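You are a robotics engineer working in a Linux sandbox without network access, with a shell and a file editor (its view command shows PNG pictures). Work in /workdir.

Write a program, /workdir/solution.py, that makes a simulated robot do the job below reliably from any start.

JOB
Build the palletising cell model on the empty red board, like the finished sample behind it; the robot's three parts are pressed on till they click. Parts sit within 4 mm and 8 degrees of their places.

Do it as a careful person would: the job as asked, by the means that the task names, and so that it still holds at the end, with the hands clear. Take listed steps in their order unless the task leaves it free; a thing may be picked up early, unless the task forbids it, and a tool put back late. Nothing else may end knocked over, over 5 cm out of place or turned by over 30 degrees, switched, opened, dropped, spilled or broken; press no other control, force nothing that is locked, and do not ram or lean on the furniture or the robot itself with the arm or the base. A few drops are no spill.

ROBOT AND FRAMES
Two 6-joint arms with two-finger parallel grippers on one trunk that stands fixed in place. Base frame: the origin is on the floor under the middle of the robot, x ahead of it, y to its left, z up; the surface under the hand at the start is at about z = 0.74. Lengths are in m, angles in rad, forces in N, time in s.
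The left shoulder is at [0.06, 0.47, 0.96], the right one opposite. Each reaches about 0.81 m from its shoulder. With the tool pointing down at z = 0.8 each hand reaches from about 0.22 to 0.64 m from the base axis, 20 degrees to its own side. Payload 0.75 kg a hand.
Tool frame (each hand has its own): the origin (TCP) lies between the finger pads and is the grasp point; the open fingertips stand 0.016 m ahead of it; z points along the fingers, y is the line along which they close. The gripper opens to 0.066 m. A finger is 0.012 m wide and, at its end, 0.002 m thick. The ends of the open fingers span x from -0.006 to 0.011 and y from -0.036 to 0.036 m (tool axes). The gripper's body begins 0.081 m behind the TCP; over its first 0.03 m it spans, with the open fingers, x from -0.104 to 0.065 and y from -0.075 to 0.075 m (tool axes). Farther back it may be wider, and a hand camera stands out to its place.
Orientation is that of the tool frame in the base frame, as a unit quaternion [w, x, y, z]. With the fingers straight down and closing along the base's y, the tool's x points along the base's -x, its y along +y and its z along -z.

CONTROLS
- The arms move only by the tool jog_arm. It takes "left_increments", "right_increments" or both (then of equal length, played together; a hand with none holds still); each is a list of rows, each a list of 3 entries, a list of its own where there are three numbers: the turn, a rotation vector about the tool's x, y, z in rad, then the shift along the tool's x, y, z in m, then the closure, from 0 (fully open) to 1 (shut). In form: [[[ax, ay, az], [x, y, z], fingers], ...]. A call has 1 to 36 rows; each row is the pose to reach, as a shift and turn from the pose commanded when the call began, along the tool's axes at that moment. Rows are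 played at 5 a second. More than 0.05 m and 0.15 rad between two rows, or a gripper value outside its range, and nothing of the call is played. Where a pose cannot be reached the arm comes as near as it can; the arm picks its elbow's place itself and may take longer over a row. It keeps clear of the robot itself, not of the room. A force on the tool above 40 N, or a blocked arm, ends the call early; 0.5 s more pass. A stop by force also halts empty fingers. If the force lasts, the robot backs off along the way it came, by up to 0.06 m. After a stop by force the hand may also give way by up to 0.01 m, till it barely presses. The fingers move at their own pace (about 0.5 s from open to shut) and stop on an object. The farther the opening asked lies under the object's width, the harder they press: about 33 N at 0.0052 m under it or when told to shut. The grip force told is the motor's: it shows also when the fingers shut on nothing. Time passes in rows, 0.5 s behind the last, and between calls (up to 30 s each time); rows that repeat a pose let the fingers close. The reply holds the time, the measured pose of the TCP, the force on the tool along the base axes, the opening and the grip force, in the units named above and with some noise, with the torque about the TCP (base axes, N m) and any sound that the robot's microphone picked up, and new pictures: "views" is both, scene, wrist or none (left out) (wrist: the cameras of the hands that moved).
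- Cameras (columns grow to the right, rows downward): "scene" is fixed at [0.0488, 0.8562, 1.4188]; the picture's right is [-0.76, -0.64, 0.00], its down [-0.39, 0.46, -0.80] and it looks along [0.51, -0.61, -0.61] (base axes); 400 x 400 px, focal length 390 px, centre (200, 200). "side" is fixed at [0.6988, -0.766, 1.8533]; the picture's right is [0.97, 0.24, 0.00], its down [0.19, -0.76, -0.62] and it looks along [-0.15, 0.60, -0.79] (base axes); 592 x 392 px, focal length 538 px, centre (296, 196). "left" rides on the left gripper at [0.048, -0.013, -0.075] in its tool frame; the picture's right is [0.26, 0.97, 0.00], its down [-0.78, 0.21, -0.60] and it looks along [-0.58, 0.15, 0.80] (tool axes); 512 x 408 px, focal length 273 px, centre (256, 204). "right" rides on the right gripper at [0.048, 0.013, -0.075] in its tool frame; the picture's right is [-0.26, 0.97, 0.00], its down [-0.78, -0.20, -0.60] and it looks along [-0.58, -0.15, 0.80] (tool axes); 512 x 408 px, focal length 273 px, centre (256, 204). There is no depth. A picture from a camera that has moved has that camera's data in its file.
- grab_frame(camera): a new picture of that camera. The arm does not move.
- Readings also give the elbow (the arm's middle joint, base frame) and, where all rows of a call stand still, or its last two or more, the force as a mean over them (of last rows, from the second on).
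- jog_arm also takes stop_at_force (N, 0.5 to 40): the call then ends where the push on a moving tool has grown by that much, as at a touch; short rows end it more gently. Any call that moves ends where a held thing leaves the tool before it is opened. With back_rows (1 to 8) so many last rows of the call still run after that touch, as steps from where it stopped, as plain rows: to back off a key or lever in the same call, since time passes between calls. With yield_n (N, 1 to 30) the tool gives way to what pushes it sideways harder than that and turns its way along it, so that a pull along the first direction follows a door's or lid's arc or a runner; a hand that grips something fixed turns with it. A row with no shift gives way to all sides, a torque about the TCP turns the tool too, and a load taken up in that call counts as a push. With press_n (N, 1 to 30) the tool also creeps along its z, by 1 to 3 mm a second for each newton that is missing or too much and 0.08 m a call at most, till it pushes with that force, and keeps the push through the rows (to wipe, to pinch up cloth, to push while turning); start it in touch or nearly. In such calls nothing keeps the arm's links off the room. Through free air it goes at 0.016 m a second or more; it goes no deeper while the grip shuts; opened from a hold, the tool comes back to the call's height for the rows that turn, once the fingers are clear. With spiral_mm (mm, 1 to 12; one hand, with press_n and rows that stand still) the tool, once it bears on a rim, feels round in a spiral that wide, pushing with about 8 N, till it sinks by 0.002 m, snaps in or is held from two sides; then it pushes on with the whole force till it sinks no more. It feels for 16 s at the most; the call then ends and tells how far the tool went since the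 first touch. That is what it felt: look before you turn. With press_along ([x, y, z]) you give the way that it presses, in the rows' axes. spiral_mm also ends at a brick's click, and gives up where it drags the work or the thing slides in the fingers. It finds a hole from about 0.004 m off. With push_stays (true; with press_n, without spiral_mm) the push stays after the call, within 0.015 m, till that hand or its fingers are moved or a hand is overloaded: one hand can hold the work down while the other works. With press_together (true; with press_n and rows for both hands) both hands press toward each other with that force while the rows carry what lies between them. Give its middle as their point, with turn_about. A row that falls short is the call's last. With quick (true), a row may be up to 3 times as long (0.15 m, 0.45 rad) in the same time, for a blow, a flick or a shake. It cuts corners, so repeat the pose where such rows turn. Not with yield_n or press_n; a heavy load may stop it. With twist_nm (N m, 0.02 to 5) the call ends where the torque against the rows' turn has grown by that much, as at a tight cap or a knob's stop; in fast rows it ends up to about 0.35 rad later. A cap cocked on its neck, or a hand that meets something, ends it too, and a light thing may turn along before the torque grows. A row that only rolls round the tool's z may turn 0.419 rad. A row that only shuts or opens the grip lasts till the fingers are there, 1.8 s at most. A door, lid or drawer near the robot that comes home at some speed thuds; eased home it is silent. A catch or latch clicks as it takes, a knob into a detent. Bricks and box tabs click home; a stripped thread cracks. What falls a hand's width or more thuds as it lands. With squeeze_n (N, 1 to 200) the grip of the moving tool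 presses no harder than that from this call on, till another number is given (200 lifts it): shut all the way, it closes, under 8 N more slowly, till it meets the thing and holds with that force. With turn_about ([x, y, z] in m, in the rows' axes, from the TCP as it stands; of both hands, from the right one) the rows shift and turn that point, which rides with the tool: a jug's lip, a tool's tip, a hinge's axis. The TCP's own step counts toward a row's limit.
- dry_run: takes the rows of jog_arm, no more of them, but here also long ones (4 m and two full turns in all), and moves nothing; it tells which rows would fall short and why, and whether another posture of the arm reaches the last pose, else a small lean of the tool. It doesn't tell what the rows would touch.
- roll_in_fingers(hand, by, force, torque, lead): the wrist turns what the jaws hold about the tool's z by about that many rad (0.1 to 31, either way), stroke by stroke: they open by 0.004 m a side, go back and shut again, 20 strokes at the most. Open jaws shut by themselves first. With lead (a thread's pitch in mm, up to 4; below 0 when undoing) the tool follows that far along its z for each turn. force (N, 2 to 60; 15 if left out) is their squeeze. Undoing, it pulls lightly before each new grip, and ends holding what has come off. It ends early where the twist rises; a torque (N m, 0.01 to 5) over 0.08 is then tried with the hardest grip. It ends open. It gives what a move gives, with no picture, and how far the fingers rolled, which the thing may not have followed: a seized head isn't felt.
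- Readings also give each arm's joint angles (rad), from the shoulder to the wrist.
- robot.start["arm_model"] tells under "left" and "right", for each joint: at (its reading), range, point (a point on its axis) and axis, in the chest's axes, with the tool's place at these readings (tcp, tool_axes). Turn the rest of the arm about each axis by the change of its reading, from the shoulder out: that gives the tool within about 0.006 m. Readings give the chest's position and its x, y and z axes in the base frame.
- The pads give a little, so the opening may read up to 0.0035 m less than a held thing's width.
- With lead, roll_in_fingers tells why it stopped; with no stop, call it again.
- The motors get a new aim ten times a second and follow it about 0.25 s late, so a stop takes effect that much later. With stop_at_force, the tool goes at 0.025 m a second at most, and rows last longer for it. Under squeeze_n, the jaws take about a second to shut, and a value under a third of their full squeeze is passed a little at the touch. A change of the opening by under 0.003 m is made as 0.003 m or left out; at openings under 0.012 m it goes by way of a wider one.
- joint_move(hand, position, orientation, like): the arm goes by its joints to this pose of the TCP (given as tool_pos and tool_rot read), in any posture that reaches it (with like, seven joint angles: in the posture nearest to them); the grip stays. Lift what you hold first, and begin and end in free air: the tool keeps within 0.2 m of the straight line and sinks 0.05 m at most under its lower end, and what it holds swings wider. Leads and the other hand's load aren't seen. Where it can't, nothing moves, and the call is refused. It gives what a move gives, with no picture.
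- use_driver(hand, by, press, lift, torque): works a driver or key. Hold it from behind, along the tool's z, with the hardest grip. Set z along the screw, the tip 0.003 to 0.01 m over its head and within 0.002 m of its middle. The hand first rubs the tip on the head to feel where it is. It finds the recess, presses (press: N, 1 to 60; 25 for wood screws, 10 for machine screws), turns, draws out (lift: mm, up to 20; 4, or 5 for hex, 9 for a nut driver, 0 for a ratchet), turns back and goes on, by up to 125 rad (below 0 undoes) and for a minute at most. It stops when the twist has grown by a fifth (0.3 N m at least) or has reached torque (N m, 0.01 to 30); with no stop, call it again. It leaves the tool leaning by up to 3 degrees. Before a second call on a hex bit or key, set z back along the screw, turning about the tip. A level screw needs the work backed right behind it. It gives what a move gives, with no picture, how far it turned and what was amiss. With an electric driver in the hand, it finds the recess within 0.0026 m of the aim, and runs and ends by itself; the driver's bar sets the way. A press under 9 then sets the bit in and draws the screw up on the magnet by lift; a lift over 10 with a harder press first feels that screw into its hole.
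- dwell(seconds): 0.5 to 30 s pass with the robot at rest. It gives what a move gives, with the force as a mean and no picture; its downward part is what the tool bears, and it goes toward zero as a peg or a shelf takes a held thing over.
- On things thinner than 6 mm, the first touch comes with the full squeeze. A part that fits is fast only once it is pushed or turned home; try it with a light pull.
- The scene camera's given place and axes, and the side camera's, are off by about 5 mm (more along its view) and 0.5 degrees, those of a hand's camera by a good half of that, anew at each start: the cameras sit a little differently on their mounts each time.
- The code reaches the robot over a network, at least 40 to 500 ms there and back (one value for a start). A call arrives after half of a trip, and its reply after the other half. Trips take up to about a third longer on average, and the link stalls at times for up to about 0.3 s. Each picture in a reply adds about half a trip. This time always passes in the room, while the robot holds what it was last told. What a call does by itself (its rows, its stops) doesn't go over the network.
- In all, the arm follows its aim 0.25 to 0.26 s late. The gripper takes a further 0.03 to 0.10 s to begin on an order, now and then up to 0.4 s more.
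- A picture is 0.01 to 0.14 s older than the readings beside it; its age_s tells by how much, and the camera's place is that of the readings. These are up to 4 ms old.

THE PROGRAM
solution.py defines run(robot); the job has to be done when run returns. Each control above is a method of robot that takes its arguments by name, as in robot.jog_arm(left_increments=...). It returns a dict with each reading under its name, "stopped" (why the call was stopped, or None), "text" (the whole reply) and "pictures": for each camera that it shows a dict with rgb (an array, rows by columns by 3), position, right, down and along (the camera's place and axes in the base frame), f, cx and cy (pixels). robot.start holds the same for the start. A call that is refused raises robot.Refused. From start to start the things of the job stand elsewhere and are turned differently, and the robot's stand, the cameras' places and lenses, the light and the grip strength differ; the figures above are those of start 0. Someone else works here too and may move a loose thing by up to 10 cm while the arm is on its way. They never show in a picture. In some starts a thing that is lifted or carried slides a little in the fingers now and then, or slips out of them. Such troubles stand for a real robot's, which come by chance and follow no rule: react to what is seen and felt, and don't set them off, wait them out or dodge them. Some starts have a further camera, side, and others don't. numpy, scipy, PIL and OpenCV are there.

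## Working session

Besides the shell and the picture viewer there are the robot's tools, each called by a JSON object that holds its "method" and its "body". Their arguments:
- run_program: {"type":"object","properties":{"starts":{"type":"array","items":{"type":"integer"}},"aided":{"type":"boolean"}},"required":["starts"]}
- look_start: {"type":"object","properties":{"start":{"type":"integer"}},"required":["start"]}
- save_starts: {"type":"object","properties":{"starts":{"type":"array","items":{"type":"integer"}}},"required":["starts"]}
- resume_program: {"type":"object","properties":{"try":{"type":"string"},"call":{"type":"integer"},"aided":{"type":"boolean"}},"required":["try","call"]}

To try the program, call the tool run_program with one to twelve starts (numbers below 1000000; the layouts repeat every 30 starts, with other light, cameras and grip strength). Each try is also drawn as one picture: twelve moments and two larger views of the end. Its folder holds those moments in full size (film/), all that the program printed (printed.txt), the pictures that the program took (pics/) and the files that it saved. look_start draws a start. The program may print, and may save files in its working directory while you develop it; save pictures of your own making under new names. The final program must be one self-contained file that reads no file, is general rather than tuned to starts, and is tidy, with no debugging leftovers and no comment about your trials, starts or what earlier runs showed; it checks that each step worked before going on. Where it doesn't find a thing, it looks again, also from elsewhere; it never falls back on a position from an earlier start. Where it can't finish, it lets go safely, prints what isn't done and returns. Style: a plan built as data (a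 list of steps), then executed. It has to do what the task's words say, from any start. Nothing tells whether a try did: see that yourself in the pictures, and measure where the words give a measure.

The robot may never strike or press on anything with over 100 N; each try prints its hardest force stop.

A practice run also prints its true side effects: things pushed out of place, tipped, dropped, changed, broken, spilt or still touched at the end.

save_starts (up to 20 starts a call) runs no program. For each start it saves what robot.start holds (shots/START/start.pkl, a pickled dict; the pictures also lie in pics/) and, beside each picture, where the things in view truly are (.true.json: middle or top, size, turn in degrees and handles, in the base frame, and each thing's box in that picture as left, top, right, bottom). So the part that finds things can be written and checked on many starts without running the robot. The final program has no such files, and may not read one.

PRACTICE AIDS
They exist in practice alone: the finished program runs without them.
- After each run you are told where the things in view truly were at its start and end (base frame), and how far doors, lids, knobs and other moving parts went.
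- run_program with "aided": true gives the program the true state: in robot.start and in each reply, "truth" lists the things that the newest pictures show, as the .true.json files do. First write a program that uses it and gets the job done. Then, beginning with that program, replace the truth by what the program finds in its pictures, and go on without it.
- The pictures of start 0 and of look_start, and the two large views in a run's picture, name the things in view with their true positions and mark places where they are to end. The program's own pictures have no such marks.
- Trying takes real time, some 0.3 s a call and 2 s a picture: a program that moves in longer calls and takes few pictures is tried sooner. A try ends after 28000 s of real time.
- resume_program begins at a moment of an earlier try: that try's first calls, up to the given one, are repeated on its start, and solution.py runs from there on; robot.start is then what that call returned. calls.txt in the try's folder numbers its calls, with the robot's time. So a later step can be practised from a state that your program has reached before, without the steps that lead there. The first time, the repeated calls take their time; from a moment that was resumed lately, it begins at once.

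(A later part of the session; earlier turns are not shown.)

```bash
cd /workdir && export OMP_NUM_THREADS=1 OPENBLAS_NUM_THREADS=1 && (python dev/t_plan.py 30 120 32 33 35 36 41 44 46 52 54 59 61 64 67 68 69 70 72 73 > /tmp/p1.txt 2>&1 &) ; cd /workdir && export OMP_NUM_THREADS=1 OPENBLAS_NUM_THREADS=1 && (python dev/t_plan.py 75 77 78 79 80 81 83 85 86 87 88 123 125 126 131 134 136 139 141 143 149 > /tmp/p2.txt 2>&1 &) ; cat src/g_arm.py src/h_kinds.py
```

```text
# ---------------------------------------------------------------- moving an arm

SAG = np.array([0, -2.7, -1.0, -10, -5.5, -15]) * 1e-3
PLAY = np.array([2.8, 5.5, 0.5, 2.5, 3.0, 3.5]) * 1e-3
PLAY_UNDER_LOAD = np.array([0, 1.5, 1.1, 0, 0, 0]) * 1e-3
AIM_NOISE = np.array([1.3, 2.0, 3.5, 2.0, 3.0, 2.0]) * 1e-3
STIFFNESS = np.array([150, 230, 260, 45, 130, 10])
EMPTY, SAFE_BEND = 0.0025, 0.45
PAD = np.array([0.003, 0.0, 0.008])
WORTH_MOVING = np.array([0.5, 0.8, 1.2, 1.5, 1.5, 2.5]) * 1e-3


def joint_line(start, goal, step):
    return np.linspace(start, goal, int(np.abs(goal - start) @ [1, 1, 0.8, 0.4, 0.4, 0.3] / step) + 2)[1:]


class Arm:
    """One arm. Poses are where the tool truly is; joint play and sag are allowed for."""

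    def __init__(self, robot, name, belief):
        self.robot, self.name, self.side = robot, name, SIDES[name]
        self.calibration = Calibration(belief, self.side)
        self.q, self.other, self.clicked, self.adrift, self.mishaps = None, None, False, False, []
        self.lag_state, self.lag_cov = np.zeros((6, 2)), np.tile(np.eye(2) * 0.003 ** 2, (6, 1, 1))
        self.read(robot.start)
        self.closure = 1 - min(self.width / FULL_OPENING, 1.0)
        self.aim = self.q + self.lag(self.q, 0)

    def read(self, reply):
        seven = reply[self.name + "_joint angles"]
        w, x, y, z = reply[self.name + "_tool_rot"]
        self.width, self.force = reply[self.name + "_width"], np.array(reply[self.name + "_contact_force"])
        self.set_reading(pose(Rotation.from_quat([x, y, z, w]).as_matrix(), reply[self.name + "_tool_pos"]),
                         np.delete(seven, 2), 0.9e-3, 0.6e-3)

    def set_reading(self, T, q, turn_noise, joint_noise):
        weight = np.r_[[1 / turn_noise] * 3, [1 / 0.12e-3] * 3]
        chain = links(self.side, q)
        J = jacobian(chain) * weight[:, None]
        q = q + np.linalg.solve(J.T @ J + np.eye(6) / joint_noise ** 2, J.T @ (weight * twist_between(chain.tool, T)))
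        travelled = 0.0 if self.q is None else np.abs(q - self.q) @ [1, 1, 1, 0.5, 0.5, 0.3]
        if travelled > 0.005:
            self.calibration.moved_by(travelled)
            self.lag_cov += np.eye(2) * 0.002 ** 2 * min(1, travelled / 0.3)
        self.q = q

    @property
    def pose(self):
        return self.calibration.tool(self.q)

    @property
    def span(self):
        """The width of what the fingers hold, as the pads give a little."""
        return self.width + 0.0012

    def slopes(self):
        return self.calibration.slopes(self.q)

    def lag(self, q, heading):
        """How far the command has to lead each joint that moves the given way (0: rests mid-play)."""
        torque = weight_torques(links(self.side, q))
        play = PLAY + PLAY_UNDER_LOAD * np.abs(torque) + self.lag_state[:, 1]
        return SAG * torque + self.lag_state[:, 0] + heading * np.maximum(play, 0.001)

    def learn_lag(self, lead, heading):
        surprise = lead - self.lag(self.q, heading)
        for j in np.flatnonzero(heading):
            h = np.array([1, heading[j]])
            gain = self.lag_cov[j] @ h / (h @ self.lag_cov[j] @ h + AIM_NOISE[j] ** 2)
            self.lag_state[j] += gain * np.clip(surprise[j], -0.01, 0.01)
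            self.lag_cov[j] += np.eye(2) * 0.0003 ** 2 - np.outer(gain, h @ self.lag_cov[j])

    def swing(self, goal):
        """Goes straight by the joints to those readings."""
        heading = np.where(np.abs(goal - self.q) > 0.05, np.sign(goal - self.q), 0)
        aim = np.clip(goal + self.lag(goal, heading), JOINT_LOW + 0.005, JOINT_HIGH - 0.005)
        if self.adrift or min(self.q[4] * np.sign(aim[4]), abs(aim[4])) < 0.12:
            self.move_joints(aim)
        self.play([aim] * 3)

    def move_joints(self, aim):
        """Unlike rows, joint moves tell which way the wrist is to bend, and do not build on the last command."""
        for q in joint_line(self.aim, aim, 0.8):
            T = links(self.side, q).tool
            x, y, z, w = Rotation.from_matrix(T[:3, :3]).as_quat().tolist()
            try:
                reply = self.robot.joint_move(hand=self.name, position=T[:3, 3].tolist(), orientation=[w, x, y, z],
                                              like=np.insert(q, 2, 0).tolist())
            except self.robot.Refused:
                self.play([q])
            else:
                self.adrift = False
                self.finish_move(reply, q, True)

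    def finish_move(self, reply, aim, free):
        """Takes in the reply to a move; tells whether the move ran to its end. If a free one did not, that is trouble."""
        self.read(reply)
        reset, short = "now the measured one" in reply["text"], "out of reach" in reply["text"]
        self.aim = self.q + self.lag(self.q, 0) if short else aim
        self.adrift |= short
        for arm in (self, self.other) if reset else ():
            arm.aim, arm.adrift = arm.q, True
        self.clicked |= "snap" in reply["text"]
        if self.closure == 1 and self.width < EMPTY:
            raise Trouble("there is nothing between the fingers")
        if free and (reply["stopped"] or short):
            raise Trouble(reply["stopped"] or "the arm did not get there")
        return not (reply["stopped"] or short)

    def play(self, aims, free=True):
        """Plays commanded joint angles as rows, with more rows where they lie far apart; tells whether all were played."""
        rows = []
        for a, b in zip([self.aim, *aims], aims):
            span = np.abs(b - a) @ np.linalg.norm(jacobian(links(self.side, (a + b) / 2)).reshape(2, 3, 6), axis=1).T
            rows += list(np.linspace(a, b, int(max(span / [0.14, 0.045])) + 2)[1:])
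        for first in range(0, len(rows), 36):
            back, part = inv(links(self.side, self.aim).tool), rows[first:first + 36]
            steps = [back @ links(self.side, aim).tool for aim in part]
            try:
                reply = self.robot.jog_arm(**{self.name + "_increments": [
                    [rotvec(T[:3, :3]).tolist(), T[:3, 3].tolist(), self.closure] for T in steps]})
            except self.robot.Refused as refusal:
                raise Trouble(f"the robot refused a move: {refusal}") from None
            if not self.finish_move(reply, part[-1], free):
                return False
        return True

    def glide(self, target, step=0.012, free=True):
        """Moves the tool straight to the target, and then rests each joint in the middle of its play."""
        start, q, aims = self.pose, self.q, []
        span = twist_between(start, target)
        count = int(min(30, 1 + max(norm(span[3:]) / step, norm(span[:3]) / 0.07)))
        shares = np.r_[np.arange(1, count) / count, 1 - 0.2 / count, 1]
        heading, anchor = np.zeros(6), self.q
        for share in shares:
            q = self.calibration.joints(blend(start, target, share), q)
            going = np.abs(q - anchor) > WORTH_MOVING
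            heading, anchor = np.where(going, np.sign(q - anchor), heading), np.where(going, q, anchor)
            aims.append(q + self.lag(q, heading))
        self.play(aims + [aims[-1]] * 2 + [q + self.lag(q, 0)], free)
        if free:
            self.learn_lag(aims[-1] - self.q, heading)

    def settle(self, target, tolerance, focus=PAD, step=0.012):
        """Glides to the target and corrects till the readings agree, above all at the focus (tool frame)."""
        for slack in (1, 1, 1, 1.2, 1.4, 1.6, 2, 2.5):
            miss, turn = apply(target, focus) - apply(self.pose, focus), twist_between(self.pose, target)[:3]
            if norm(np.r_[miss * [1, 1, 0.6], 0.03 * turn]) < slack * tolerance:
                break
            self.glide(target, step)

    def raised(self, T, height, foot):
        """The pose T, that much higher. Where the elbow would get too straight, the hand leans back about the foot."""
        def bend(tool):
            return np.nan_to_num(self.calibration.postures(tool)[0, 2] - ELBOW_OFFSET)

        high, least = shifted(T, height * Z), min(bend(T) - 0.01, SAFE_BEND)
        back = unit(np.cross(T[:3, 3] - shoulder(self.side), Z))
        options = (turned_about(high, apply(high, foot), lean * DEG * back) for lean in range(45))
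        return next((tool for tool in options if bend(tool) > least), high)

    def come(self, target, tolerance, focus=PAD):
        """Gets straight above the target, and then comes down to it."""
        offset = apply(self.pose, focus) - apply(target, focus)
        if norm(offset[:2]) > 0.002 and offset[2] > 0.008:
            self.glide(self.raised(target, offset[2], focus))
        self.settle(target, tolerance, focus)

    def push(self, q, point, force):
        """Aims so far beyond the readings q that the hand, if it is held there, bears on the point with that force."""
        wrench = np.r_[np.cross(point - self.pose[:3, 3], force), force]
        aim = q + self.lag(q, 0) + jacobian(links(self.side, q)).T @ wrench / STIFFNESS
        return self.play([*np.linspace(self.aim, aim, 4)[1:], aim], False)

    def rest(self):
        self.finish_move(self.robot.dwell(seconds=0.5), self.aim, False)

    def grip(self, opening):
        closure = 1 - min(float(opening) / FULL_OPENING, 1.0)
        if closure != self.closure:
            self.closure = closure
            self.play([self.aim] * 3, False)

    def look(self):
        picture = Picture(self.robot.grab_frame(camera=self.name)["pictures"][self.name])
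        self.set_reading(picture.camera @ inv(nominal_mount(self.side)), self.q, 0.3e-3, 0.01)
        return picture


# ---------------------------------------------------------------- how each kind of part is held and where it goes

FINGER_ROOM = 0.014
BODY = Shape(HAND_BODY)
FINGERTIP = np.array([(8.76, 0, 15.55), (-1.18, 0, 15.55)]) * MM


def pinch(centre, closing, width, cost=0.0, floor=None, short=0.0):
    """Where the pads may hold a part (mm), and how poor a hold that is.

    A floor (its normal, and how far beyond the centre it lies) keeps the fingertips from going farther.
    A hold that stops short takes the part nearer to the fingertips.
    """
    return np.array(centre) * MM, unit(np.array(closing, float)), width * MM, cost, floor, PAD + short * MM * Z


class Kind:
    """A kind of thing: its shape, the turns that leave it the same, how it rests and how it is held."""

    def __init__(self, name, pieces, paint, spins=1, pinches=(), lying=(), look_alikes=1, found=1, steady=1):
        """It rests upright or on the sides in lying; so many of these rests it is found in, and so many are steady."""
        self.name, self.paint, self.pinches = name, PAINT[paint], pinches
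        self.pieces, self.shape = pieces, Shape(pieces)
        self.spins = np.array([at(yaw=360 * i / spins) for i in range(spins)])
        self.look_alikes = [at(yaw=360 * i / look_alikes) for i in range(look_alikes)]
        self.round, self.flat = spins > 4, self.shape.high[:, 2].max() < 0.02
        volumes = [ConvexHull(piece).volume for piece in self.shape.pieces]
        self.mass = np.average([piece.mean(0) for piece in self.shape.pieces], 0, volumes)
        self.rests = [self.rest_on(np.array(down, float)) for down in (-Z, *lying)]
        self.first_rests, self.steady = self.rests[:found], self.rests[:steady]
        self.stands = steady > 0 and norm(self.mass[:2]) < 0.01

    def rest_on(self, down):
        """The pose in which it lies on level ground, on the face of its hull nearest to that side."""
        faces = ConvexHull(self.shape.corners).equations
        faces = faces[faces[:, :3] @ down > math.cos(20 * DEG)]
        face = faces[np.argmax(faces[:, :3] @ self.mass + faces[:, 3] + 0.02 * faces[:, :3] @ down)]
        return pose(turn_onto(face[:3], -Z), (0, 0, -face[3]))

    def skin(self):
        return self.shape.skin(0.004)

    def load(self):
        return self.shape.skin(0.008)

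    def span(self, tool, width):
        """How wide the part is within the sweep of fingers that open for that width (inf: the hand itself is in the way)."""
        skin = apply(inv(tool), self.skin)
        x, wide, behind = skin[:, 0], np.abs(skin[:, 1]), FINGERTIP[0, 2] - skin[:, 2]
        swept = ((behind > 0) & (x < 0.009 + 0.2 * behind) & (x > -0.001 - 0.35 * behind)
                 & (wide < width / 2 + 0.012 + 0.35 * behind))
        return 2 * wide[swept].max(initial=0) if BODY.distance(skin, 0.01).min() > 0.008 else np.inf

    def grasps(self):
        """Tool poses in the part's frame at which nothing but the pads touches it, with their widths and costs."""
        found = []
        for centre, closing, width, cost, floor, pad in self.pinches:
            down = -X if abs(closing[2]) > 0.9 else unit(closing * closing[2] - Z)
            for y, angle in itertools.product((closing, -closing)[:1 if self.round else 2], range(0, 360, 10)):
                z = rot(y * angle * DEG) @ down
                R = np.array([np.cross(y, z), y, z]).T
                tool = pose(R, centre - R @ pad)
                if floor:
                    inward = floor[0] * np.sign(floor[0] @ z)
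                    if inward @ z < 0.6:
                        continue
                    tool = shifted(tool, z * (floor[1] * MM - ((apply(tool, FINGERTIP) - centre) @ inward).max()) / (inward @ z))
                if self.span(tool, width) < width + 0.0018:
                    found.append((tool, width, cost))
        return found


def spokes(z, width, cost=0.0):
    return [pinch((0, 0, z), rot_z(a * DEG)[:, 0], width, cost) for a in range(0, 180, 15)]


BEAM = (0.982, 0, 0.191)
KINDS = {kind.name: kind for kind in (
    Kind("board", BOARD, "red"),
    Kind("fence rack", FENCE_RACK, "slate", 2),
    Kind("rod rack", ROD_RACK, "slate", 2),
    Kind("wheel", WHEEL, "cheese", 24, [pinch((0, 0, 13), Y, 41), pinch((0, 0, 16), Y, 41, 0.5),
                                        pinch((8, 0, 12), Z, 24, 1.5), pinch((0, 0, 15), Y, 41, 1.5, short=5.5),
                                        pinch((0, 0, 13), Y, 41, 3, short=10)], [X]),
    Kind("post", POST, "black", 24, [pinch((0, 0, z), Y, 10, cost) for z, cost in (
        (95, 0.5), (88, 0.15), (70, 0), (50, 0), (30, 0.3), (12, 0.5))]
         + [pinch((0, 0, z), Y, 10, 1.5, (X, 3.2)) for z in (82, 55, 25)], [X], steady=0),
    Kind("beacon", BEACON, "white", 24, [pinch((0, 0, 90), Y, 15), pinch((0, 0, 78), Y, 15)] + [
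        pinch((0, 0, z), Y, 12.2, 0.3) for z in (50, 32, 14)]
         + [pinch((0, 0, 82), Y, 15, 1.5, (X, 5)), pinch((0, 0, 45), Y, 12.2, 1.5, (X, 4.5))], [X], steady=0),
    Kind("pallet", PALLET, "black", 2, [pinch((0, y, z), X, 56, abs(y) / 60 + (z - 12) / 8)
                                        for y in (0, -20, 20, -38, 38) for z in (12, 15)]
         + [pinch((x, y, 7.8), Z, 16, 1.5) for x, y in ((18, 0), (0, 38))], [X, Y]),
    Kind("fence", FENCE, "yellow", 2, [pinch((x, 0, z), Y, 9, cost) for x, z, cost in (
        (0, 75, 0), (-18, 75, 0.1), (18, 75, 0.1), (-34, 75, 0.2), (34, 75, 0.2), (-35, 55, 0.4), (35, 55, 0.4),
        (-35, 32, 0.5), (35, 32, 0.5), (-33, 9, 0.5), (33, 9, 0.5), (0, 8, 0.5))]
         + [pinch((35.6, 0, z), X, 6.8, 2.5, (Y, -1)) for z in (41, 59)] + [pinch((0, 0, 77), Z, 9.9, 3, (Y, -1))], [Y], steady=0),
    Kind("cabinet", CABINET, "grey", 1, [pinch((x, 0, z), Y, 32, abs(x) / 60) for x in (0, -14, 14) for z in (72, 45, 16)]
         + [pinch((0, 0, z), X, 50, 0.2) for z in (72, 45, 16)], [X, -X, Y, -Y, Z], 2, steady=5),
    Kind("base", BASE, "black", 1, spokes(27, 39.6) + [
        pinch((0, 0, 43), axis, 16, 0.8) for axis in (X, Y)] + [
        pinch((0, 0, 9), axis, 46, 1.0) for axis in (X, Y)], [X, -X, Y, -Y], 4),
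    Kind("upper arm", UPPER_ARM, "cream", 1, [
        pinch((0, 0, 40), Y, 34, 0.2), pinch((-2, 0, 66), Y, 19.6), pinch((-4, 0, 82), Y, 19.6, 0.1),
        pinch((-6, 0, 93), Y, 19.6, 0.3), pinch((-2.7, 0, 65), BEAM, 22.6, 0.2), pinch((-5.6, 0, 80), BEAM, 22.6, 0.2),
        pinch((-7.9, 0, 92), BEAM, 22.6, 0.4),
        pinch((0, 0, 6), Y, 31, 0.6)] + spokes(18.3, 38.2, 0.5)[::2], [Y, -Y, X, -X], found=3, steady=3),
    Kind("forearm", FOREARM, "cream", 1, [
        pinch((0, 0, 30.3), Y, 28.8), pinch((0, 0, 7), Y, 23.2, 0.6)] + [
        pinch((x, 0, 40.5), Y, 15.4, x / 100) for x in (48, 70, 95)] + [
        pinch((x, 0, z), (-0.03, 0, 1), width, x / 100) for x, z, width in ((48, 40.2, 15.4), (70, 40.8, 14.4), (95, 41.5, 13.3))],
        [Y, -Y, Z], found=3, steady=3),
)}

Step = namedtuple("Step", "name kind seat depth after clicks aside", defaults=((), False, (0, 0, 0)))
BASE_HEIGHT, UPPER_ARM_HEIGHT = 36.0, 102.0
UPPER_ARM_SEAT = at(*BASE_SEAT, DECK + BASE_HEIGHT)
PLAN = (
    [Step(f"magazine wheel {i + 1}", "wheel", at(*MAGAZINE, DECK + 14 + 24 * i), 0.0, (f"magazine wheel {i}",)[:i])
       for i in range(3)]
    + [Step(f"post {i + 1}", "post", at(*seat, DECK), 0.014, ("magazine wheel 3",), aside=(*(seat - MAGAZINE) * 0.3 * MM, 0))
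       for i, seat in enumerate(POST_SEATS)]
    + [Step("pallet", "pallet", at(*PALLET_SEAT, DECK), 0.005)]
    + [Step(f"pallet wheel {i + 1}", "wheel", at(*PALLET_SEAT, DECK + 16) @ at(y=y), 0.0, ("pallet",))
       for i, y in enumerate((24, -24))]
    + [Step("base", "base", at(*BASE_SEAT, DECK), 0.010, clicks=True)]
    + [Step("beacon", "beacon", at(*BEACON_SEAT, DECK), 0.014),
       Step("cabinet", "cabinet", at(*CABINET_SEAT, DECK), 0.010)]
    + [Step(f"fence {i + 1}", "fence", at(x, y, DECK, yaw), 0.010) for i, (x, y, yaw) in enumerate(FENCE_SEATS)]
    + [Step("upper arm", "upper arm", UPPER_ARM_SEAT, 0.012, ("base",), True),
       Step("forearm", "forearm", UPPER_ARM_SEAT @ at(-9.8, 0, UPPER_ARM_HEIGHT), 0.012,
            ("upper arm", "pallet wheel 1", "pallet wheel 2"), True)])
KINDS["sample"] = Kind("sample", moved(BOARD[:2] + PLINTH + [
    piece for step in PLAN for piece in moved(KINDS[step.kind].pieces, step.seat)], at(z=PLINTH_HEIGHT)), "red")
RACKS = {"fence rack": [("fence", slot) for slot in FENCE_RACK_SLOTS],
         "rod rack": list(zip(("post", "post", "post", "beacon"), ROD_RACK_SLOTS))}
LOOSE = ["board", "sample", *RACKS, *["wheel"] * 5, "forearm", "upper arm", "cabinet", "pallet", "base"]
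```

```bash
cd /workdir && cat src/l_mover.py src/o_builder.py src/p_run.py
```

```text
# ---------------------------------------------------------------- getting about

PARK = np.array([0, -0.3, 1.7, 0, 1.6, 0])
ROOMY = JOINT_LOW + [0.3, 0.3, ELBOW_OFFSET + SAFE_BEND, 0.3, 0.3, 0.3]


@functools.lru_cache(maxsize=None)
def outlooks():
    """Camera poses round a point that show it in the part of the picture which the fingers leave free."""
    sights = [rot_z(bearing * DEG) @ rot_y((90 + dip) * DEG) for bearing in range(0, 360, 20) for dip in range(20, 90, 15)]
    return np.array([[pose(R @ rot_z(roll * DEG) @ rot(-17 * DEG * X), -distance * R[:, 2]) for roll in range(0, 360, 30)]
                     for R in sights for distance in (0.15, 0.2, 0.26, 0.33, 0.42)])


class Mover:
    """Moves one arm about without touching anything, as things stand when it is made."""

    def __init__(self, world, arm, blind=False):
        self.world, self.arm, self.other = world, arm, arm.other
        self.relief = world.relief(more=[UNSEEN] * blind)
        self.carried = world.carried(arm)
        self.few = thinned(self.carried, 0.02)
        self.other_balls = self.balls(self.other, self.other.pose, thinned(world.carried(self.other), 0.02))

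    @staticmethod
    def balls(arm, tools, points):
        centres, radii = arm_balls(arm.side, tools)
        return np.concatenate([centres, apply_all(tools, points)], -2), np.r_[radii, [0.006] * len(points)]

    def apart(self, tools):
        return balls_apart(self.balls(self.arm, tools, self.few), self.other_balls)

    def crowding(self, tools):
        apart = self.apart(tools)
        return self.relief.crowding(self.arm.side, tools, self.carried) + sum(w * (apart < m + 0.005) for m, w in MARGINS)

    def tools_along(self, stops):
        return np.array([self.arm.calibration.tool(q) for a, b in zip(stops, stops[1:]) for q in [a, *joint_line(a, b, 0.05)]])

    def above(self, q, least=0.0):
        """The joint readings at which the hand is clear, as little as may be above where it is at q."""
        calibration, options = self.arm.calibration, []
        T = calibration.tool(q)
        foot = self.carried[apply(T, self.carried)[:, 2].argmin()]
        for height in np.arange(0, 0.2, 0.015):
            q = calibration.joints(self.arm.raised(T, height, foot), q)
            if height >= least:
                options.append((self.relief.crowding(self.arm.side, shifted(calibration.tool(q), -0.005 * Z), self.carried), height, q))
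                if options[-1][0] == 0:
                    break
        return min(options, key=lambda option: option[:2])[2]

    def rise(self):
        q = self.above(self.arm.q)
        if np.abs(q - self.arm.q).max() > 0.015:
            self.arm.glide(self.arm.calibration.tool(q), 0.02)

    def way_to(self, goal):
        """Joint readings to pass on the way; they are bent away from the straight line till it is clear."""
        start, random = self.arm.q, np.random.default_rng(0)
        ends = self.crowding(self.tools_along([start, start]))[0] + self.crowding(self.tools_along([goal, goal]))[0]

        def rate(stops):
            crowding = self.crowding(self.tools_along([start, *stops, goal]))
            return crowding.sum() + 0.02 * len(crowding), crowding.sum() <= 2 * ends + 2, crowding.max(), stops

        best = rate([])
        for attempt in range(200):
            if best[1]:
                break
            stops = best[3] if len(best[3]) and attempt % 3 else start + np.outer(np.sort(random.random(2)) ** [2, 0.5], goal - start)
            change = random.normal(size=(2, 6)) * [0.2, 0.2, 0.25, 0.2, 0.3, 0.4] - [0, 0.25, 0, 0, 0, 0]
            stops = np.clip(stops + change * random.random((2, 1)) * (0.5 + attempt / 100), ROOMY, JOINT_HIGH - 0.05)
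            best = min(best, rate(stops), key=lambda option: option[0])
        if best[2] >= 100 > ends:
            raise Trouble("there is no free way for the arm")
        return [*best[3], goal]

    def make_room(self, *stops):
        """Sends the other hand home if it is idle and near this one's way."""
        if (not self.world.riders(self.other) and np.abs(self.other.q - PARK).max() > 0.1
                and self.apart(self.tools_along([self.arm.q, *stops])).min() < 0.06):
            Mover(self.world, self.other).travel(PARK, False)
            self.__init__(self.world, self.arm)

    def travel(self, goal, first_right=True):
        self.rise()
        if first_right:
            self.make_room(goal)
        for q in self.way_to(goal):
            self.arm.swing(q)
        for thing in self.world.riders(self.arm):
            thing.disturb(0.7 * DEG, 0.5 * MM)

    def joints(self, tool):
        cost, q = posture_costs(self.arm, tool, True)
        if cost == np.inf:
            raise Trouble("that is out of the arm's reach")
        return self.arm.calibration.joints(tool, q)

    def approach(self, tool, least):
        """Goes to a clear place straight above that pose of the tool."""
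        q = self.joints(tool)
        high = self.above(q, least)
        self.make_room(high, q)
        self.travel(high)

    def hidden(self, points, eyes, but):
        """The share of the points that something hides from each eye."""
        scene = self.world.scene(but) + [(shape, self.other.pose) for shape in (BODY, fingers(round(self.other.width / MM)))]
        centres, radii = (values[-6:] for values in arm_balls(self.other.side, self.other.pose))
        shares = []
        for point in points:
            rays, to = eyes - point, centres - point
            along = np.clip(rays @ to.T / (rays ** 2).sum(1, keepdims=True), 0, 1)
            blocked = (np.linalg.norm(along[..., None] * rays[:, None] - to, axis=2) < radii).any(1)
            for shape, T in scene:
                blocked |= shape.cast(apply(inv(T), point), rays @ T[:3, :3])[0] < 1
            shares.append(blocked)
        return np.mean(shares, 0)

    def outlook(self, points, but=(), earlier=(), distance=0.15, dip=35 * DEG, across=0 * Z):
        """The cost and joint readings of the best view of the points, from a new side and across a given direction."""
        centre, cameras = points.mean(0), outlooks().copy()
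        offsets = cameras[:, 0, :3, 3].copy()
        cameras[..., :3, 3] += centre
        tools = cameras @ inv(self.world.cameras[self.arm].local)
        costs, q = posture_costs(self.arm, tools, True)
        view_costs = (8 * np.abs(np.linalg.norm(offsets, axis=1) - distance) + 4 * self.hidden(points, centre + offsets, but)
                      + (np.arcsin(unit(offsets)[:, 2]) - dip) ** 2 + 2 * (unit(offsets) @ across) ** 2
                      + sum(2 * np.maximum(unit(offsets) @ unit(eye - centre), 0) ** 4 for eye in earlier))
        costs = (0.5 * costs + view_costs[:, None] + 0.08 * np.abs(q - self.arm.q).sum(-1)).ravel()
        order = np.argsort(costs)[:np.isfinite(costs).sum()]
        for batch in np.array_split(order, len(order) // 40 + 1):
            poses = tools.reshape(-1, 4, 4)[batch]
            clear = (self.crowding(poses) == 0) & (self.apart(poses) > 0.04)
            if clear.any():
                return costs[batch[clear][0]], q.reshape(-1, 6)[batch[clear][0]]
        return np.inf, None


# ---------------------------------------------------------------- working through the plan

MOST_MOVES = 14
IN_SOCKET = spread(0.6 * DEG, 0.35 * MM)


class Builder:
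    """Carries out the steps of a plan, one checked move at a time."""

    def __init__(self, robot):
        self.world = World(robot)
        self.scout = Scout(self.world)
        self.hands = Hands(self.world, self.scout)
        self.placed, self.flaws, self.moves = {}, set(), Counter()

    def seat(self, step):
        return self.world.board.pose @ step.seat

    def router(self, step, but=(), beside=()):
        relief = self.world.relief(but, [(KINDS[other.kind].shape, self.seat(other)) for other in beside])
        return Router(self.world.arms, KINDS[step.kind], relief, self.seat(step), step.clicks)

    def access(self, step, beside=()):
        """How awkward it is to put this step's part in place, were those of the other steps there already."""
        router = self.router(step, beside=beside)
        return min([route.cost for route in router.finishes(router.all_holds)[:1]] + [20])

    def ordered(self, plan):
        """The steps in an order in which each leaves room for the later ones, found from the last to the first."""
        alone, left, order = {step.name: self.access(step) for step in plan}, list(plan), []
        while left:
            harms = []
            for step in reversed(left):
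                if not any(step.name in other.after for other in left):
                    harms.append((self.access(step, [other for other in left if other is not step]) - alone[step.name], step))
                    if harms[-1][0] < 0.5:
                        break
            last = min(harms, key=lambda harm: harm[0])[1]
            left, order = [step for step in left if step is not last], [last] + order
        return order

    def stock(self, step):
        """The parts that will do for the step; one that lies at its place already has to be taken."""
        free = [thing for thing in self.world.things if thing.kind.name == step.kind and thing not in self.placed.values()]
        return [thing for thing in free if thing.known and norm((thing.pose - self.seat(step))[:3, 3]) < 0.03] or free

    def best_pick(self, step, lenient):
        """The part that is best taken for the step, and its route."""
        options = [(NO_ROUTE, None)]
        for thing in self.stock(step):
            if thing.known:
                router = self.router(step, [thing])
                options.append((router.route(router.picks(thing.pose, lenient), lenient), thing))
        return min(options, key=lambda option: option[0].cost)

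    def next_pick(self, plan):
        """The first step that can be done now and does not shut out an earlier one, with its part and route."""
        ready = [step for step in plan if step.name not in self.placed and self.moves[step.name] < MOST_MOVES
                 and all(name in self.placed for name in step.after)]
        for lenient in (False, True):
            for i, step in enumerate(ready):
                route, thing = self.best_pick(step, lenient)
                if route.hold and (lenient or all(self.access(skipped, [step]) < self.access(skipped) + 3 for skipped in ready[:i])):
                    return step, thing, route
        return None

    def place_for(self, step, plan, T):
        """The place that the pose T stands for; a part that clicks onto another is measured against that one."""
        below = next((other for other in plan if step.clicks and other.clicks and other.name in step.after), None)
        support, origin = (self.placed[below.name], self.seat(below)) if below else (self.world.board, self.world.board.pose)
        return Place(support, inv(origin) @ T, step.depth, step.clicks, np.array(step.aside, float))

    @contextlib.contextmanager
    def trying(self, arm, tool):
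        """If this goes wrong, that pose of the hand is less liked from then on."""
        try:
            yield
        except Trouble:
            arm.mishaps.append(tool)
            raise

    def carry_on(self, step, thing, plan):
        """Takes the held part one move nearer to its place; where there is no way, it is set down."""
        hold, router = hold_on(thing), self.router(step)
        then = self.moves[step.name] <= MOST_MOVES and router.route([hold], True).then or router.anywhere(hold)
        if not then or self.moves[step.name] > MOST_MOVES + 3:
            raise Stuck(f"the {step.name} cannot be set down")
        if isinstance(then, Pass):
            with self.trying(hold.arm, then.giver_pose):
                self.hands.hand_over(thing, then)
            return
        place = self.place_for(step, plan, then.pose) if then.final else Place(None, then.pose)
        with self.trying(hold.arm, then.pose @ hold.tool):
            self.hands.put(thing, place)
            if not then.final:
                return
            if place.depth:
                thing.put(place.goal(), IN_SOCKET, self.world.board)
                thing.disturbed, thing.or_else = False, []
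            else:
                thing.disturb(1 * DEG, 0.7 * MM)
                if self.hands.watch([hold.arm], thing, place) and not place.holds(thing, 0.003, 4 * DEG):
                    raise Trouble("it has shifted as the fingers left it")
                thing.attach(self.world.board)
        self.placed[step.name] = thing

    def recover(self):
        """After trouble: notes what has been dropped, and looks for what is lost."""
        world = self.world
        for arm in world.arms:
            if arm.closure == 1 and (arm.width < EMPTY or not world.riders(arm)):
                for thing in world.riders(arm):
                    world.lose(thing, True)
                arm.grip(opening_for(arm.span))
            Mover(world, arm).rise()
        for thing in world.things:
            if thing.lost and not thing.hunted:
                thing.hunted = True
                self.scout.hunt([thing], thing.middle * [1, 1, 0] + TABLE_Z * Z)
                thing.hunted = thing.lost

    def audit(self, steps, plan):
        """Looks again at the parts of these steps; tells whether they sit right. If not, they are to be done again."""
        world, right = self.world, True
        things = [self.placed[step.name] for step in steps]
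        for thing in things:
            thing.disturb(0.5 * DEG, 0.5 * MM)
        for step, thing in zip(steps, things):
            missed = 0
            for view in self.scout.views_of(thing, world.arms, 3 * thing.disturbed):
                if world.sight(world.board, view, True) is False:
                    self.scout.relocate(world.board, view)
                missed += world.sight(thing, view, True) is False
                for other in things:
                    if other.disturbed and view.shows(other, 0.9) and norm(other.middle - view.pose[:3, 3]) < 0.28:
                        world.sight(other, view)
                if not thing.disturbed:
                    break
            thing.turn_right_way()
            gone = thing.disturbed and missed > 1
            self.flaws.discard(step.name)
            if gone or not (step.clicks or Place(world.board, step.seat).holds(thing, 0.0035, 7 * DEG)):
                print(f"{step.name}: it does not sit right any more")
                if self.covered(step, plan):
                    self.flaws.add(step.name)
                    continue
                right = False
                del self.placed[step.name]
                thing.attach(None)
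                if gone:
                    world.lose(thing, True)
        return right

    def covered(self, step, plan):
        """Whether a part is in place that lies on this step's part or hangs over it."""
        return any(step.name in other.after and other.name in self.placed and other.seat[2, 3] > step.seat[2, 3]
                   for other in plan)

    def work(self, plan):
        """Makes one move after another, till no step of the plan can be taken further."""
        while True:
            held = next((thing for thing in self.world.things if thing.held), None)
            if not held:
                choice = self.next_pick(plan)
                if not choice:
                    return
                step, thing, route = choice
            self.moves[step.name] += 1
            try:
                if held:
                    self.carry_on(step, held, plan)
                elif not thing.way_known:
                    self.scout.inspect(thing)
                elif self.audit([other for other in plan if other.name in step.after and not other.depth
                                 and other.kind != step.kind], plan):
                    with self.trying(route.hold.arm, thing.pose @ route.hold.tool):
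                        self.hands.pick(thing, route.hold)
            except Trouble as trouble:
                print(f"{step.name}: {trouble}")
                with contextlib.suppress(Trouble):
                    self.recover()

    def build(self, plan):
        self.scout.survey()
        if self.world.board.lost:
            raise Stuck("the board is not to be found")
        plan = self.ordered(plan)
        for _ in range(3):
            self.work(plan)
            self.audit([step for step in plan if step.name in self.placed
                        and not (step.depth and self.covered(step, plan))], plan)
            if len(self.placed) == len(plan):
                return
            lost = [thing for thing in self.world.things if thing.lost and thing.kind.pinches]
            for thing in lost:
                thing.fallen = True
            self.scout.hunt(lost)

    def clear_hands(self):
        """Leaves what is still held as low as it can be brought, and takes both hands home."""
        for arm in self.world.arms * 3:
            with contextlib.suppress(Trouble):
                for thing in self.world.riders(arm):
                    fall = self.world.relief().gap(apply(arm.pose, self.world.carried(arm)), 0.0).min()
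                    arm.glide(shifted(arm.pose, min(0.002 - fall, 0) * Z), 0.005, False)
                    thing.attach(None)
                    self.hands.let_go(arm)
                if np.abs(arm.q - PARK).max() > 0.1:
                    Mover(self.world, arm).travel(PARK)


def run(robot):
    builder = Builder(robot)
    try:
        builder.build(PLAN)
    except (Stuck, Trouble) as trouble:
        print(trouble)
    builder.clear_hands()
    missing = [step.name for step in PLAN if step.name not in builder.placed or step.name in builder.flaws]
    print("Not done: " + ", ".join(missing) if missing else "The model is built.")
```

```bash
cd /workdir && cat src/n_hands.py src/m_scout.py
```

```text
# ---------------------------------------------------------------- handling the parts

GRIP_ERROR, EASE = 0.0032, 0.0055
HOVER, IN_LEAD, ENGAGED = 0.0045, 0.0015, 0.0048
TRIES = 6


class Place(namedtuple("Place", "support seat depth clicks aside", defaults=(0.0, False, np.zeros(3)))):
    """Where a part is to be set down: a pose on a support (or on the table), in a socket of that depth."""

    def goal(self, height=0.0):
        return shifted(self.support.pose @ self.seat if self.support else self.seat, height * Z)

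    @property
    def away(self):
        """The step to the side from which the part comes, to keep off its neighbours."""
        return self.support.pose[:3, :3] @ self.aside if self.support else 0 * Z

    def tool(self, thing, height):
        """The tool's pose with the part at that height; it leans away from its neighbours."""
        goal = shifted(self.goal(height), 0.05 * self.away)
        return turned_about(goal, goal[:3, 3], 2 * DEG * np.cross(Z, unit(self.away))) @ inv(thing.local)

    def height_of(self, thing):
        return (thing.pose - self.goal())[2, 3]

    def holds(self, thing, distance, angle):
        """Whether the thing is within that distance and angle of this place."""
        kind, T = thing.kind, self.goal()
        R = T[:3, :3].T @ thing.pose[:3, :3]
        turn = math.acos(min(1, R[2, 2])) if kind.round else min(norm(rotvec(R @ spin[:3, :3])) for spin in kind.spins)
        return turn < angle and norm((thing.pose[:3, 3] - T[:3, 3]) * [1, 1, 0.7]) < distance


def hold_on(thing):
    return Hold(thing.parent, inv(thing.local), thing.parent.span, 0.0)


def way_out(tool):
    """The way in which open fingers leave a part: between straight back and straight up."""
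    return unit(Z - tool[2, 1] * tool[:3, 1] - tool[:3, 2])


class Hands:
    """Picks parts up, passes them over and puts them in place, checking each move."""

    def __init__(self, world, scout):
        self.world, self.scout = world, scout

    def see(self, arm, thing):
        return self.scout.expect(self.world.look(arm), thing)

    def shut_on(self, thing, hold, tool=None):
        """Brings the open fingers round the part (or to that pose of the tool) and shuts them."""
        arm, tool = hold.arm, thing.pose @ hold.tool if tool is None else tool
        arm.settle(tool, 0.001, step=0.008)
        if norm(apply(tool, PAD) - apply(arm.pose, PAD)) > 0.004:
            raise Trouble("something is in the fingers' way")
        arm.grip(0)
        if not hold.width * (0.5 if hold.askew else 1) - GRIP_ERROR < arm.span < hold.width + GRIP_ERROR:
            raise Trouble(f"the fingers did not close on the {thing.kind.name} as they should")
        self.take(arm, thing, apply(hold.tool, PAD))
        if hold.askew:
            pad = apply(arm.pose, PAD)
            thing.loosen(spread([1 * DEG, 1 * DEG, 3 * DEG], [2 * MM, 2 * MM, 0.3 * MM], pivot=pad - thing.pose[:3, 3]))
            thing.or_else = [turned_about(thing.pose, pad, share * hold.askew * Z) for share in (0.33, 0.67, 1)]
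            self.world.sight(thing, self.world.look(arm), True)
            thing.or_else = []

    def take(self, arm, thing, pinched):
        """The part rides with the hand from now on; the fingers have drawn its pinched point to their middle."""
        tool, point = arm.pose, apply(thing.pose, pinched)
        thing.attach(arm)
        thing.fallen = True
        thing.loosen(spread(0.8 * DEG, [0.5 * MM, 2 * MM, 0.5 * MM], tool[:3, :3], point - thing.pose[:3, 3]))
        across_pads = tool[:3, 1] @ (slopes_at(thing, point) - slopes_at(arm, point))[3:]
        weight = np.array([[(0.3 * MM) ** -2]])
        self.world.belief.learn(across_pads[None], weight, weight[0] * (tool[:3, 1] @ (tool[:3, 3] - point)))

    def let_go(self, arm, away=None, distance=0.022):
        """Opens the fingers a little and draws them off."""
        if arm.closure == 1:
            arm.grip(opening_for(arm.span))
        arm.glide(shifted(arm.pose, distance * (way_out(arm.pose) if away is None else away)), 0.008, False)

    def pick(self, thing, hold):
        arm, world, rack = hold.arm, self.world, thing.parent

        def before():
            tool = thing.pose @ hold.tool
            return shifted(tool, 0.018 * way_out(tool))

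        Mover(world, arm).rise()
        arm.grip(FULL_OPENING)
        Mover(world, arm).approach(before(), 0.025)
        view = world.look(arm)
        seen = self.scout.expect(view, thing)
        if seen is False:
            seen = self.scout.confirm(thing, [arm.other])
        self.scout.check_round(view, thing.middle, [thing, rack])
        if hold_costs(arm, (thing.pose @ hold.tool)[None], np.array([hold.width]), world.relief([thing]), True)[0] == np.inf:
            raise Trouble(f"there is no room to take the {thing.kind.name} that way")
        arm.grip(opening_for(hold.width))
        arm.come(before(), 0.002)
        if not (self.see(arm, thing) or seen):
            self.scout.confirm(thing, [arm.other])
        try:
            arm.settle(before(), 0.003)
            self.shut_on(thing, hold)
        except Trouble:
            thing.disturb(2 * DEG, 2 * MM)
            self.let_go(arm)
            raise
        arm.glide(shifted(arm.pose, 0.02 * Z), 0.003, False)
        if rack:
            rack.disturb(0.5 * DEG, 0.7 * MM)
        Mover(world, arm).rise()
        self.check_grip(thing)

    def check_grip(self, thing, view=None):
        """Makes sure how the part lies in the fingers; if the hand's own camera finds it amiss, the other one looks."""
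        world, scout = self.world, self.scout
        if scout.expect(view or world.look(thing.parent), thing) is False and not any(
                scout.expect(view, thing) for view in scout.views_of(thing, [thing.parent.other], 2)):
            raise Trouble(f"the {thing.kind.name} does not show where the hand should hold it")

    def hand_over(self, thing, meeting):
        world, giver, hold = self.world, thing.parent, meeting.taker
        taker, mover = hold.arm, Mover(self.world, thing.parent)

        def before(distance):
            return thing.pose @ hold.tool @ pose(p=-distance * Z)

        mover.travel(mover.joints(meeting.giver_pose))
        seen = self.see(giver, thing)
        Mover(world, taker).rise()
        taker.grip(FULL_OPENING)
        mover = Mover(world, taker)
        mover.travel(mover.joints(before(0.06)))
        thing.disturbed = True
        if not (self.see(taker, thing) or seen):
            raise Trouble(f"the {thing.kind.name} does not show where the hand should hold it")
        if hands_apart(inv(thing.local), giver.width, hold.tool, hold.width) < 0.01:
            raise Trouble(f"the {thing.kind.name} has slid, and leaves no room for the other hand")
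        try:
            taker.grip(opening_for(hold.width))
            taker.settle(before(0.045), 0.003)
            taker.settle(before(0.02), 0.002)
            self.see(taker, thing)
            taker.settle(before(0.02), 0.003)
            self.shut_on(thing, hold)
        except Trouble:
            self.let_go(taker, -taker.pose[:3, 2], 0.06)
            raise
        giver.rest()
        self.let_go(giver, -giver.pose[:3, 2], 0.06)
        taker.rest()
        thing.disturb(1.5 * DEG, 0.7 * MM)

    def put(self, thing, place):
        """Sets the held part down at the place, presses it on if it has to click, and lets go."""
        world, arm, eyes, grip = self.world, thing.parent, [], thing.local
        hover, aside = place.depth + HOVER, place.away
        Mover(world, arm).approach(shifted(place.tool(thing, hover), aside), 0.025)
        view = world.look(arm)
        if place.support:
            self.scout.expect(view, world.board)
        self.check_grip(thing, view)
        self.check_hold(thing, place, grip)
        arm.come(shifted(place.tool(thing, hover + 0.003), aside), 0.002, thing.local[:3, 3])
        arm.clicked = False
        for _ in range(TRIES):
            self.line_up(thing, place, eyes, grip)
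            if self.seat(thing, place, self.watchers(thing, eyes)):
                break
            arm.glide(shifted(arm.pose, (hover - place.height_of(thing)) * Z), 0.003, False)
            thing.disturb(1 * DEG, 0.5 * MM)
        else:
            raise Trouble(f"the {thing.kind.name} does not go in")
        if thing.held:
            self.ease(thing, place)
        arm.grip(opening_for(arm.span - EASE))
        self.let_go(arm)
        Mover(world, arm).rise()
        arm.grip(FULL_OPENING)

    def check_hold(self, thing, place, grip):
        """Trouble if the part has slid so far from that grip that the hand has no room at the place any more."""
        thing.turn_right_way()
        slid = twist_between(inv(grip), inv(thing.local))
        if norm(slid[:3]) > 20 * DEG or norm(slid[3:]) > 0.006 and hold_costs(
                thing.parent, place.tool(thing, 0.002)[None], np.array([thing.parent.span]), self.world.relief(), True)[0] == np.inf:
            raise Trouble(f"the {thing.kind.name} does not lie in the fingers as it seemed to")

    def watch(self, arms, thing, place):
        """Looks at the part and its place from these hands; tells whether the part showed."""
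        seen = False
        for arm in arms:
            view = self.world.look(arm)
            self.scout.take_bearings(view, thing)
            if place.support not in (None, self.world.board):
                self.world.sight(place.support, view)
            seen |= bool(self.world.sight(thing, view, not seen))
        return seen

    def doubt(self, thing, place):
        """The spread of the part's foot against its place, in the level direction in which it is widest."""
        foot = thing.pose[:3, 3]
        variances, ways = np.linalg.eigh(self.world.belief.doubt((slopes_at(thing, foot) - slopes_at(place.support, foot))[3:5]))
        return math.sqrt(max(variances[1], 0)) * np.r_[ways[:, 1], 0]

    def line_up(self, thing, place, eyes, grip):
        """Brings the part right over its place. The other hand looks on, from a new side each time."""
        world, arm, other = self.world, thing.parent, thing.parent.other
        seen, foot = self.watch([arm], thing, place), thing.kind.load[apply(thing.pose, thing.kind.load)[:, 2] < place.goal(0.04)[2, 3]]
        for views in range(3):
            doubt = self.doubt(thing, place)
            if seen and (not place.support or (views or not place.depth) and norm(doubt) < (0.45 if place.depth else 0.9) * MM):
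                break
            if not self.scout.go_to_see([other], some(apply(thing.pose, foot if len(foot) else thing.kind.load)), but=[thing],
                                        dip=30 * DEG, earlier=eyes[-3:], across=unit(doubt)):
                break
            eyes.append(world.cameras[other].pose[:3, 3])
            seen |= self.watch([other], thing, place)
        if not seen and place.support:
            raise Trouble(f"the {thing.kind.name} does not show where the hand should hold it")
        for _ in range(4):
            self.check_hold(thing, place, grip)
            off = norm((thing.pose - place.goal())[:2, 3])
            arm.settle(place.tool(thing, place.depth + HOVER), 0.0007, thing.local[:3, 3], 0.004)
            if off < 0.004 or not place.support:
                return
            self.watch(self.watchers(thing, eyes), thing, place)
        raise Trouble(f"the {thing.kind.name} cannot be brought over its place")

    @staticmethod
    def watchers(thing, eyes):
        """The hands whose cameras are turned to the held part, the one that shows it better first."""
        arms = [thing.parent] + [thing.parent.other] * bool(eyes)
        return arms if thing.kind.flat else arms[::-1]

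    def seat(self, thing, place, watchers):
        """Lowers the part into its place; tells whether it is home. If not, the hand still holds it."""
        arm, hold = thing.parent, hold_on(thing)
        sunk = self.lower(thing, place)
        if place.depth:
            self.world.board.disturb(0.2 * DEG, 0.5 * MM)
        if not (arm.clicked or place.clicks and sunk > ENGAGED):
            if place.depth and sunk < (IN_LEAD if thing.kind.stands and place.support is self.world.board else ENGAGED):
                return False
            self.ease(thing, place)
            leeway = 0.0042 if place.clicks else max(0.0022, 0.3 * place.depth)
            seen = place.support and self.watch(watchers, thing, place)
            home = not place.support or seen and place.holds(thing, leeway, 6 * DEG)
            if home and not place.clicks:
                return True
            slid = apply(inv(arm.pose) @ thing.pose @ hold.tool, PAD) - PAD
            try:
                self.shut_on(thing, hold, None if home else arm.pose @ pose(p=slid * [1, 0, 1]))
            except Trouble:
                if not seen:
                    self.world.lose(thing, True)
                raise
            if not home:
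                return False
        return self.press(thing, place)

    def lower(self, thing, place):
        """Lowers the held part gently as far as it goes; tells how deep it is in the socket."""
        arm, stalls = thing.parent, 0
        if not place.depth:
            arm.settle(place.tool(thing, 0.001), 0.0007, thing.local[:3, 3], 0.002)
        while stalls < 2 and place.depth and place.height_of(thing) > 0.0022 and not arm.clicked:
            height = place.height_of(thing)
            arm.glide(place.tool(thing, max(min(height, place.depth + 0.001) - 0.0055, 0)), 0.002, False)
            stalls += place.height_of(thing) > height - 0.0015
        return place.depth - place.height_of(thing)

    def ease(self, thing, place):
        """Takes the push off and parts the fingers a little, so that the part sinks home by its weight."""
        arm = thing.parent
        arm.push(arm.q, thing.pose[:3, 3], 0 * Z)
        thing.attach(None)
        arm.grip(arm.width + EASE)
        fall = max(place.height_of(thing), 0)
        thing.loosen(spread(1.5 * DEG, [1.2 * MM, 1.2 * MM, 1 * MM + fall]))
        thing.disturbed, thing.or_else = True, [shifted(thing.pose, -fall * Z)]

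    def press(self, thing, place):
        """Pushes the part straight down, harder and harder; tells whether it clicked."""
        arm, sideways = thing.parent, np.zeros(3)
        start, q = arm.pose, arm.q
        for force in (8, 16, 22, 27, 31, 35, 42, 55):
            q = arm.calibration.joints(shifted(start, (arm.pose - start)[2, 3] * Z), q)
            if arm.clicked or not arm.push(q, place.goal()[:3, 3], force * (sideways - Z)):
                break
            sideways += 0.25 * arm.force * [1, 1, 0] / max(force, 16)
        self.world.board.disturb(0.7 * DEG, 2 * MM)
        return arm.clicked


# ---------------------------------------------------------------- looking about

SURVEY = np.array([[0.9, 0.5, 0.9, 0, 2.0, -0.5], [0.5, 0.5, 0.9, 0, 1.6, -0.9],
                   [0.2, 0.3, 1.2, 0, 1.9, -0.2], [-0.1, 0.2, 1.3, 0, 2.0, -0.3]])
LOOKOUTS = np.array([(x, y, TABLE_Z) for x in (0.33, 0.52, 0.72) for y in np.arange(-0.6, 0.61, 0.2)])


def some(points, count=8):
    return points[np.linspace(0, len(points) - 1, count).astype(int)]


class Scout:
    """Decides where to look from, and finds things again that are not where they were."""

    def __init__(self, world):
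        self.world = world

    def survey(self):
        world = self.world
        for arm in world.arms:
            arm.grip(FULL_OPENING)
            Mover(world, arm, True).travel(PARK)
        for arm in world.arms:
            first = arm.look()
            for q in SURVEY:
                Mover(world, arm, True).travel(q)
                if arm not in world.cameras:
                    world.mount_camera(arm, [first, arm.look()])
                world.look(arm)
            Mover(world, arm, True).travel(PARK)
        for thing in world.things:
            if thing.lost:
                world.search(thing, world.views)
        self.hunt([thing for thing in world.things if thing.lost])

    def go_to_see(self, arms, points, blind=False, **wishes):
        """Sends the free arm that gets the best view of the points there; tells which, or None."""
        movers = [Mover(self.world, arm, blind) for arm in arms if not self.world.riders(arm)]
        _, q, mover = min([(*mover.outlook(points, **wishes), mover) for mover in movers],
                          key=lambda option: option[0], default=(0, None, None))
        if q is None:
            return None
        mover.travel(q, len(arms) > 1)
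        mover.arm.grip(FULL_OPENING)
        return mover.arm

    def views_of(self, thing, arms, count, dip=40 * DEG):
        """Pictures of the thing from so many sides, each taken when it is asked for."""
        eyes = []
        for _ in range(count):
            arm = self.go_to_see(arms, some(apply(thing.pose, thing.kind.load)), but=[thing], earlier=eyes, dip=dip)
            if arm:
                eyes.append(self.world.cameras[arm].pose[:3, 3])
                yield self.world.look(arm)

    def hunt(self, things, near=None):
        """Looks for lost things all over the table, beginning near a place, till they are found."""
        world, views = self.world, []
        places = LOOKOUTS if near is None else [near, near, *sorted(LOOKOUTS, key=lambda place: norm(place - near))]
        for place in places:
            if not any(thing.lost for thing in things):
                break
            eyes = [view.pose[:3, 3] for view in views if view.sees(place, world.scene())]
            if len(eyes) < 2:
                arm = self.go_to_see(world.arms, (place + 0.01 * Z)[None], True, earlier=eyes, distance=0.3, dip=65 * DEG)
                if arm:
                    views.append(world.look(arm))
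                    self.take_bearings(views[-1])
                    for thing in things:
                        if thing.lost:
                            world.search(thing, views[-1:])

    def take_bearings(self, view, but=None):
        """Learns how the camera lies from the largest known things in its picture."""
        world, marks = self.world, []
        for thing in world.things:
            distance = norm(thing.middle - view.pose[:3, 3])
            if (thing.known and not thing.parent and thing is not but and thing.kind.name != "sample"
                    and view.shows(thing, 0.6 if thing is not world.board else 0.1 if distance > 0.3 else 0)
                    and distance < 0.22 + 3 * thing.kind.shape.radius):
                marks.append(thing)
        for thing in sorted(marks, key=lambda thing: -thing.kind.shape.radius)[:2]:
            world.sight(thing, view, thing.disturbed)

    def relocate(self, thing, view):
        """Searches the picture for a thing that did not show at its place; tells whether it was found."""
        thing.lost = True
        found = self.world.search(thing, [view])
        thing.lost = False
        return found

    def expect(self, view, thing):
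        """Brings the thing up to date from the picture and tells whether it showed; trouble if it lies quite otherwise."""
        world = self.world
        middle, before, carrier = thing.middle, thing.pose, thing.parent if isinstance(thing.parent, Thing) else None
        self.take_bearings(view, carrier or thing)
        if carrier and world.sight(carrier, view, True) is False:
            self.relocate(carrier, view)
        seen = world.sight(thing, view, True)
        if seen is False and not thing.parent:
            seen = self.relocate(thing, view)
        thing.turn_right_way()
        if norm(middle - thing.middle) > 0.025 or norm(twist_between(before, thing.pose)[:3]) > 35 * DEG:
            raise Trouble(f"the {thing.kind.name} does not lie as it seemed to")
        return seen

    def confirm(self, thing, arms):
        """Looks for the thing from other sides till it shows. If it does not, it is lost, or its rack is."""
        rack = thing.parent if thing.parent is not self.world.board else None
        if rack:
            rack.disturbed = True
        if not any(self.expect(view, thing) for view in self.views_of(thing, arms, 2)):
            self.world.lose(*((rack, False) if rack and rack.disturbed else (thing, thing.parent is not None)))
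            raise Trouble(f"the {thing.kind.name} is not where it was")
        return True

    def check_round(self, view, point, but):
        """Makes sure that the loose things near the point are where they were."""
        for thing in self.world.things[2:]:
            if (thing.known and not thing.parent and thing not in but and view.shows(thing, 0.7)
                    and norm((thing.middle - point)[:2]) < 0.14 + thing.kind.shape.radius
                    and self.world.sight(thing, view, True) is False):
                self.relocate(thing, view)

    def inspect(self, thing):
        """Looks at the thing from several sides, till it is sure which way round it lies."""
        seen = False
        for view in self.views_of(thing, self.world.arms, 5, (70 if thing.kind.name == "base" else 40) * DEG):
            seen |= bool(self.expect(view, thing))
            if thing.way_known:
                return
        thing.evidence[0] += SURE_WAY
        if not seen:
            self.world.lose(thing)
            raise Trouble(f"the {thing.kind.name} is not where it was")
```

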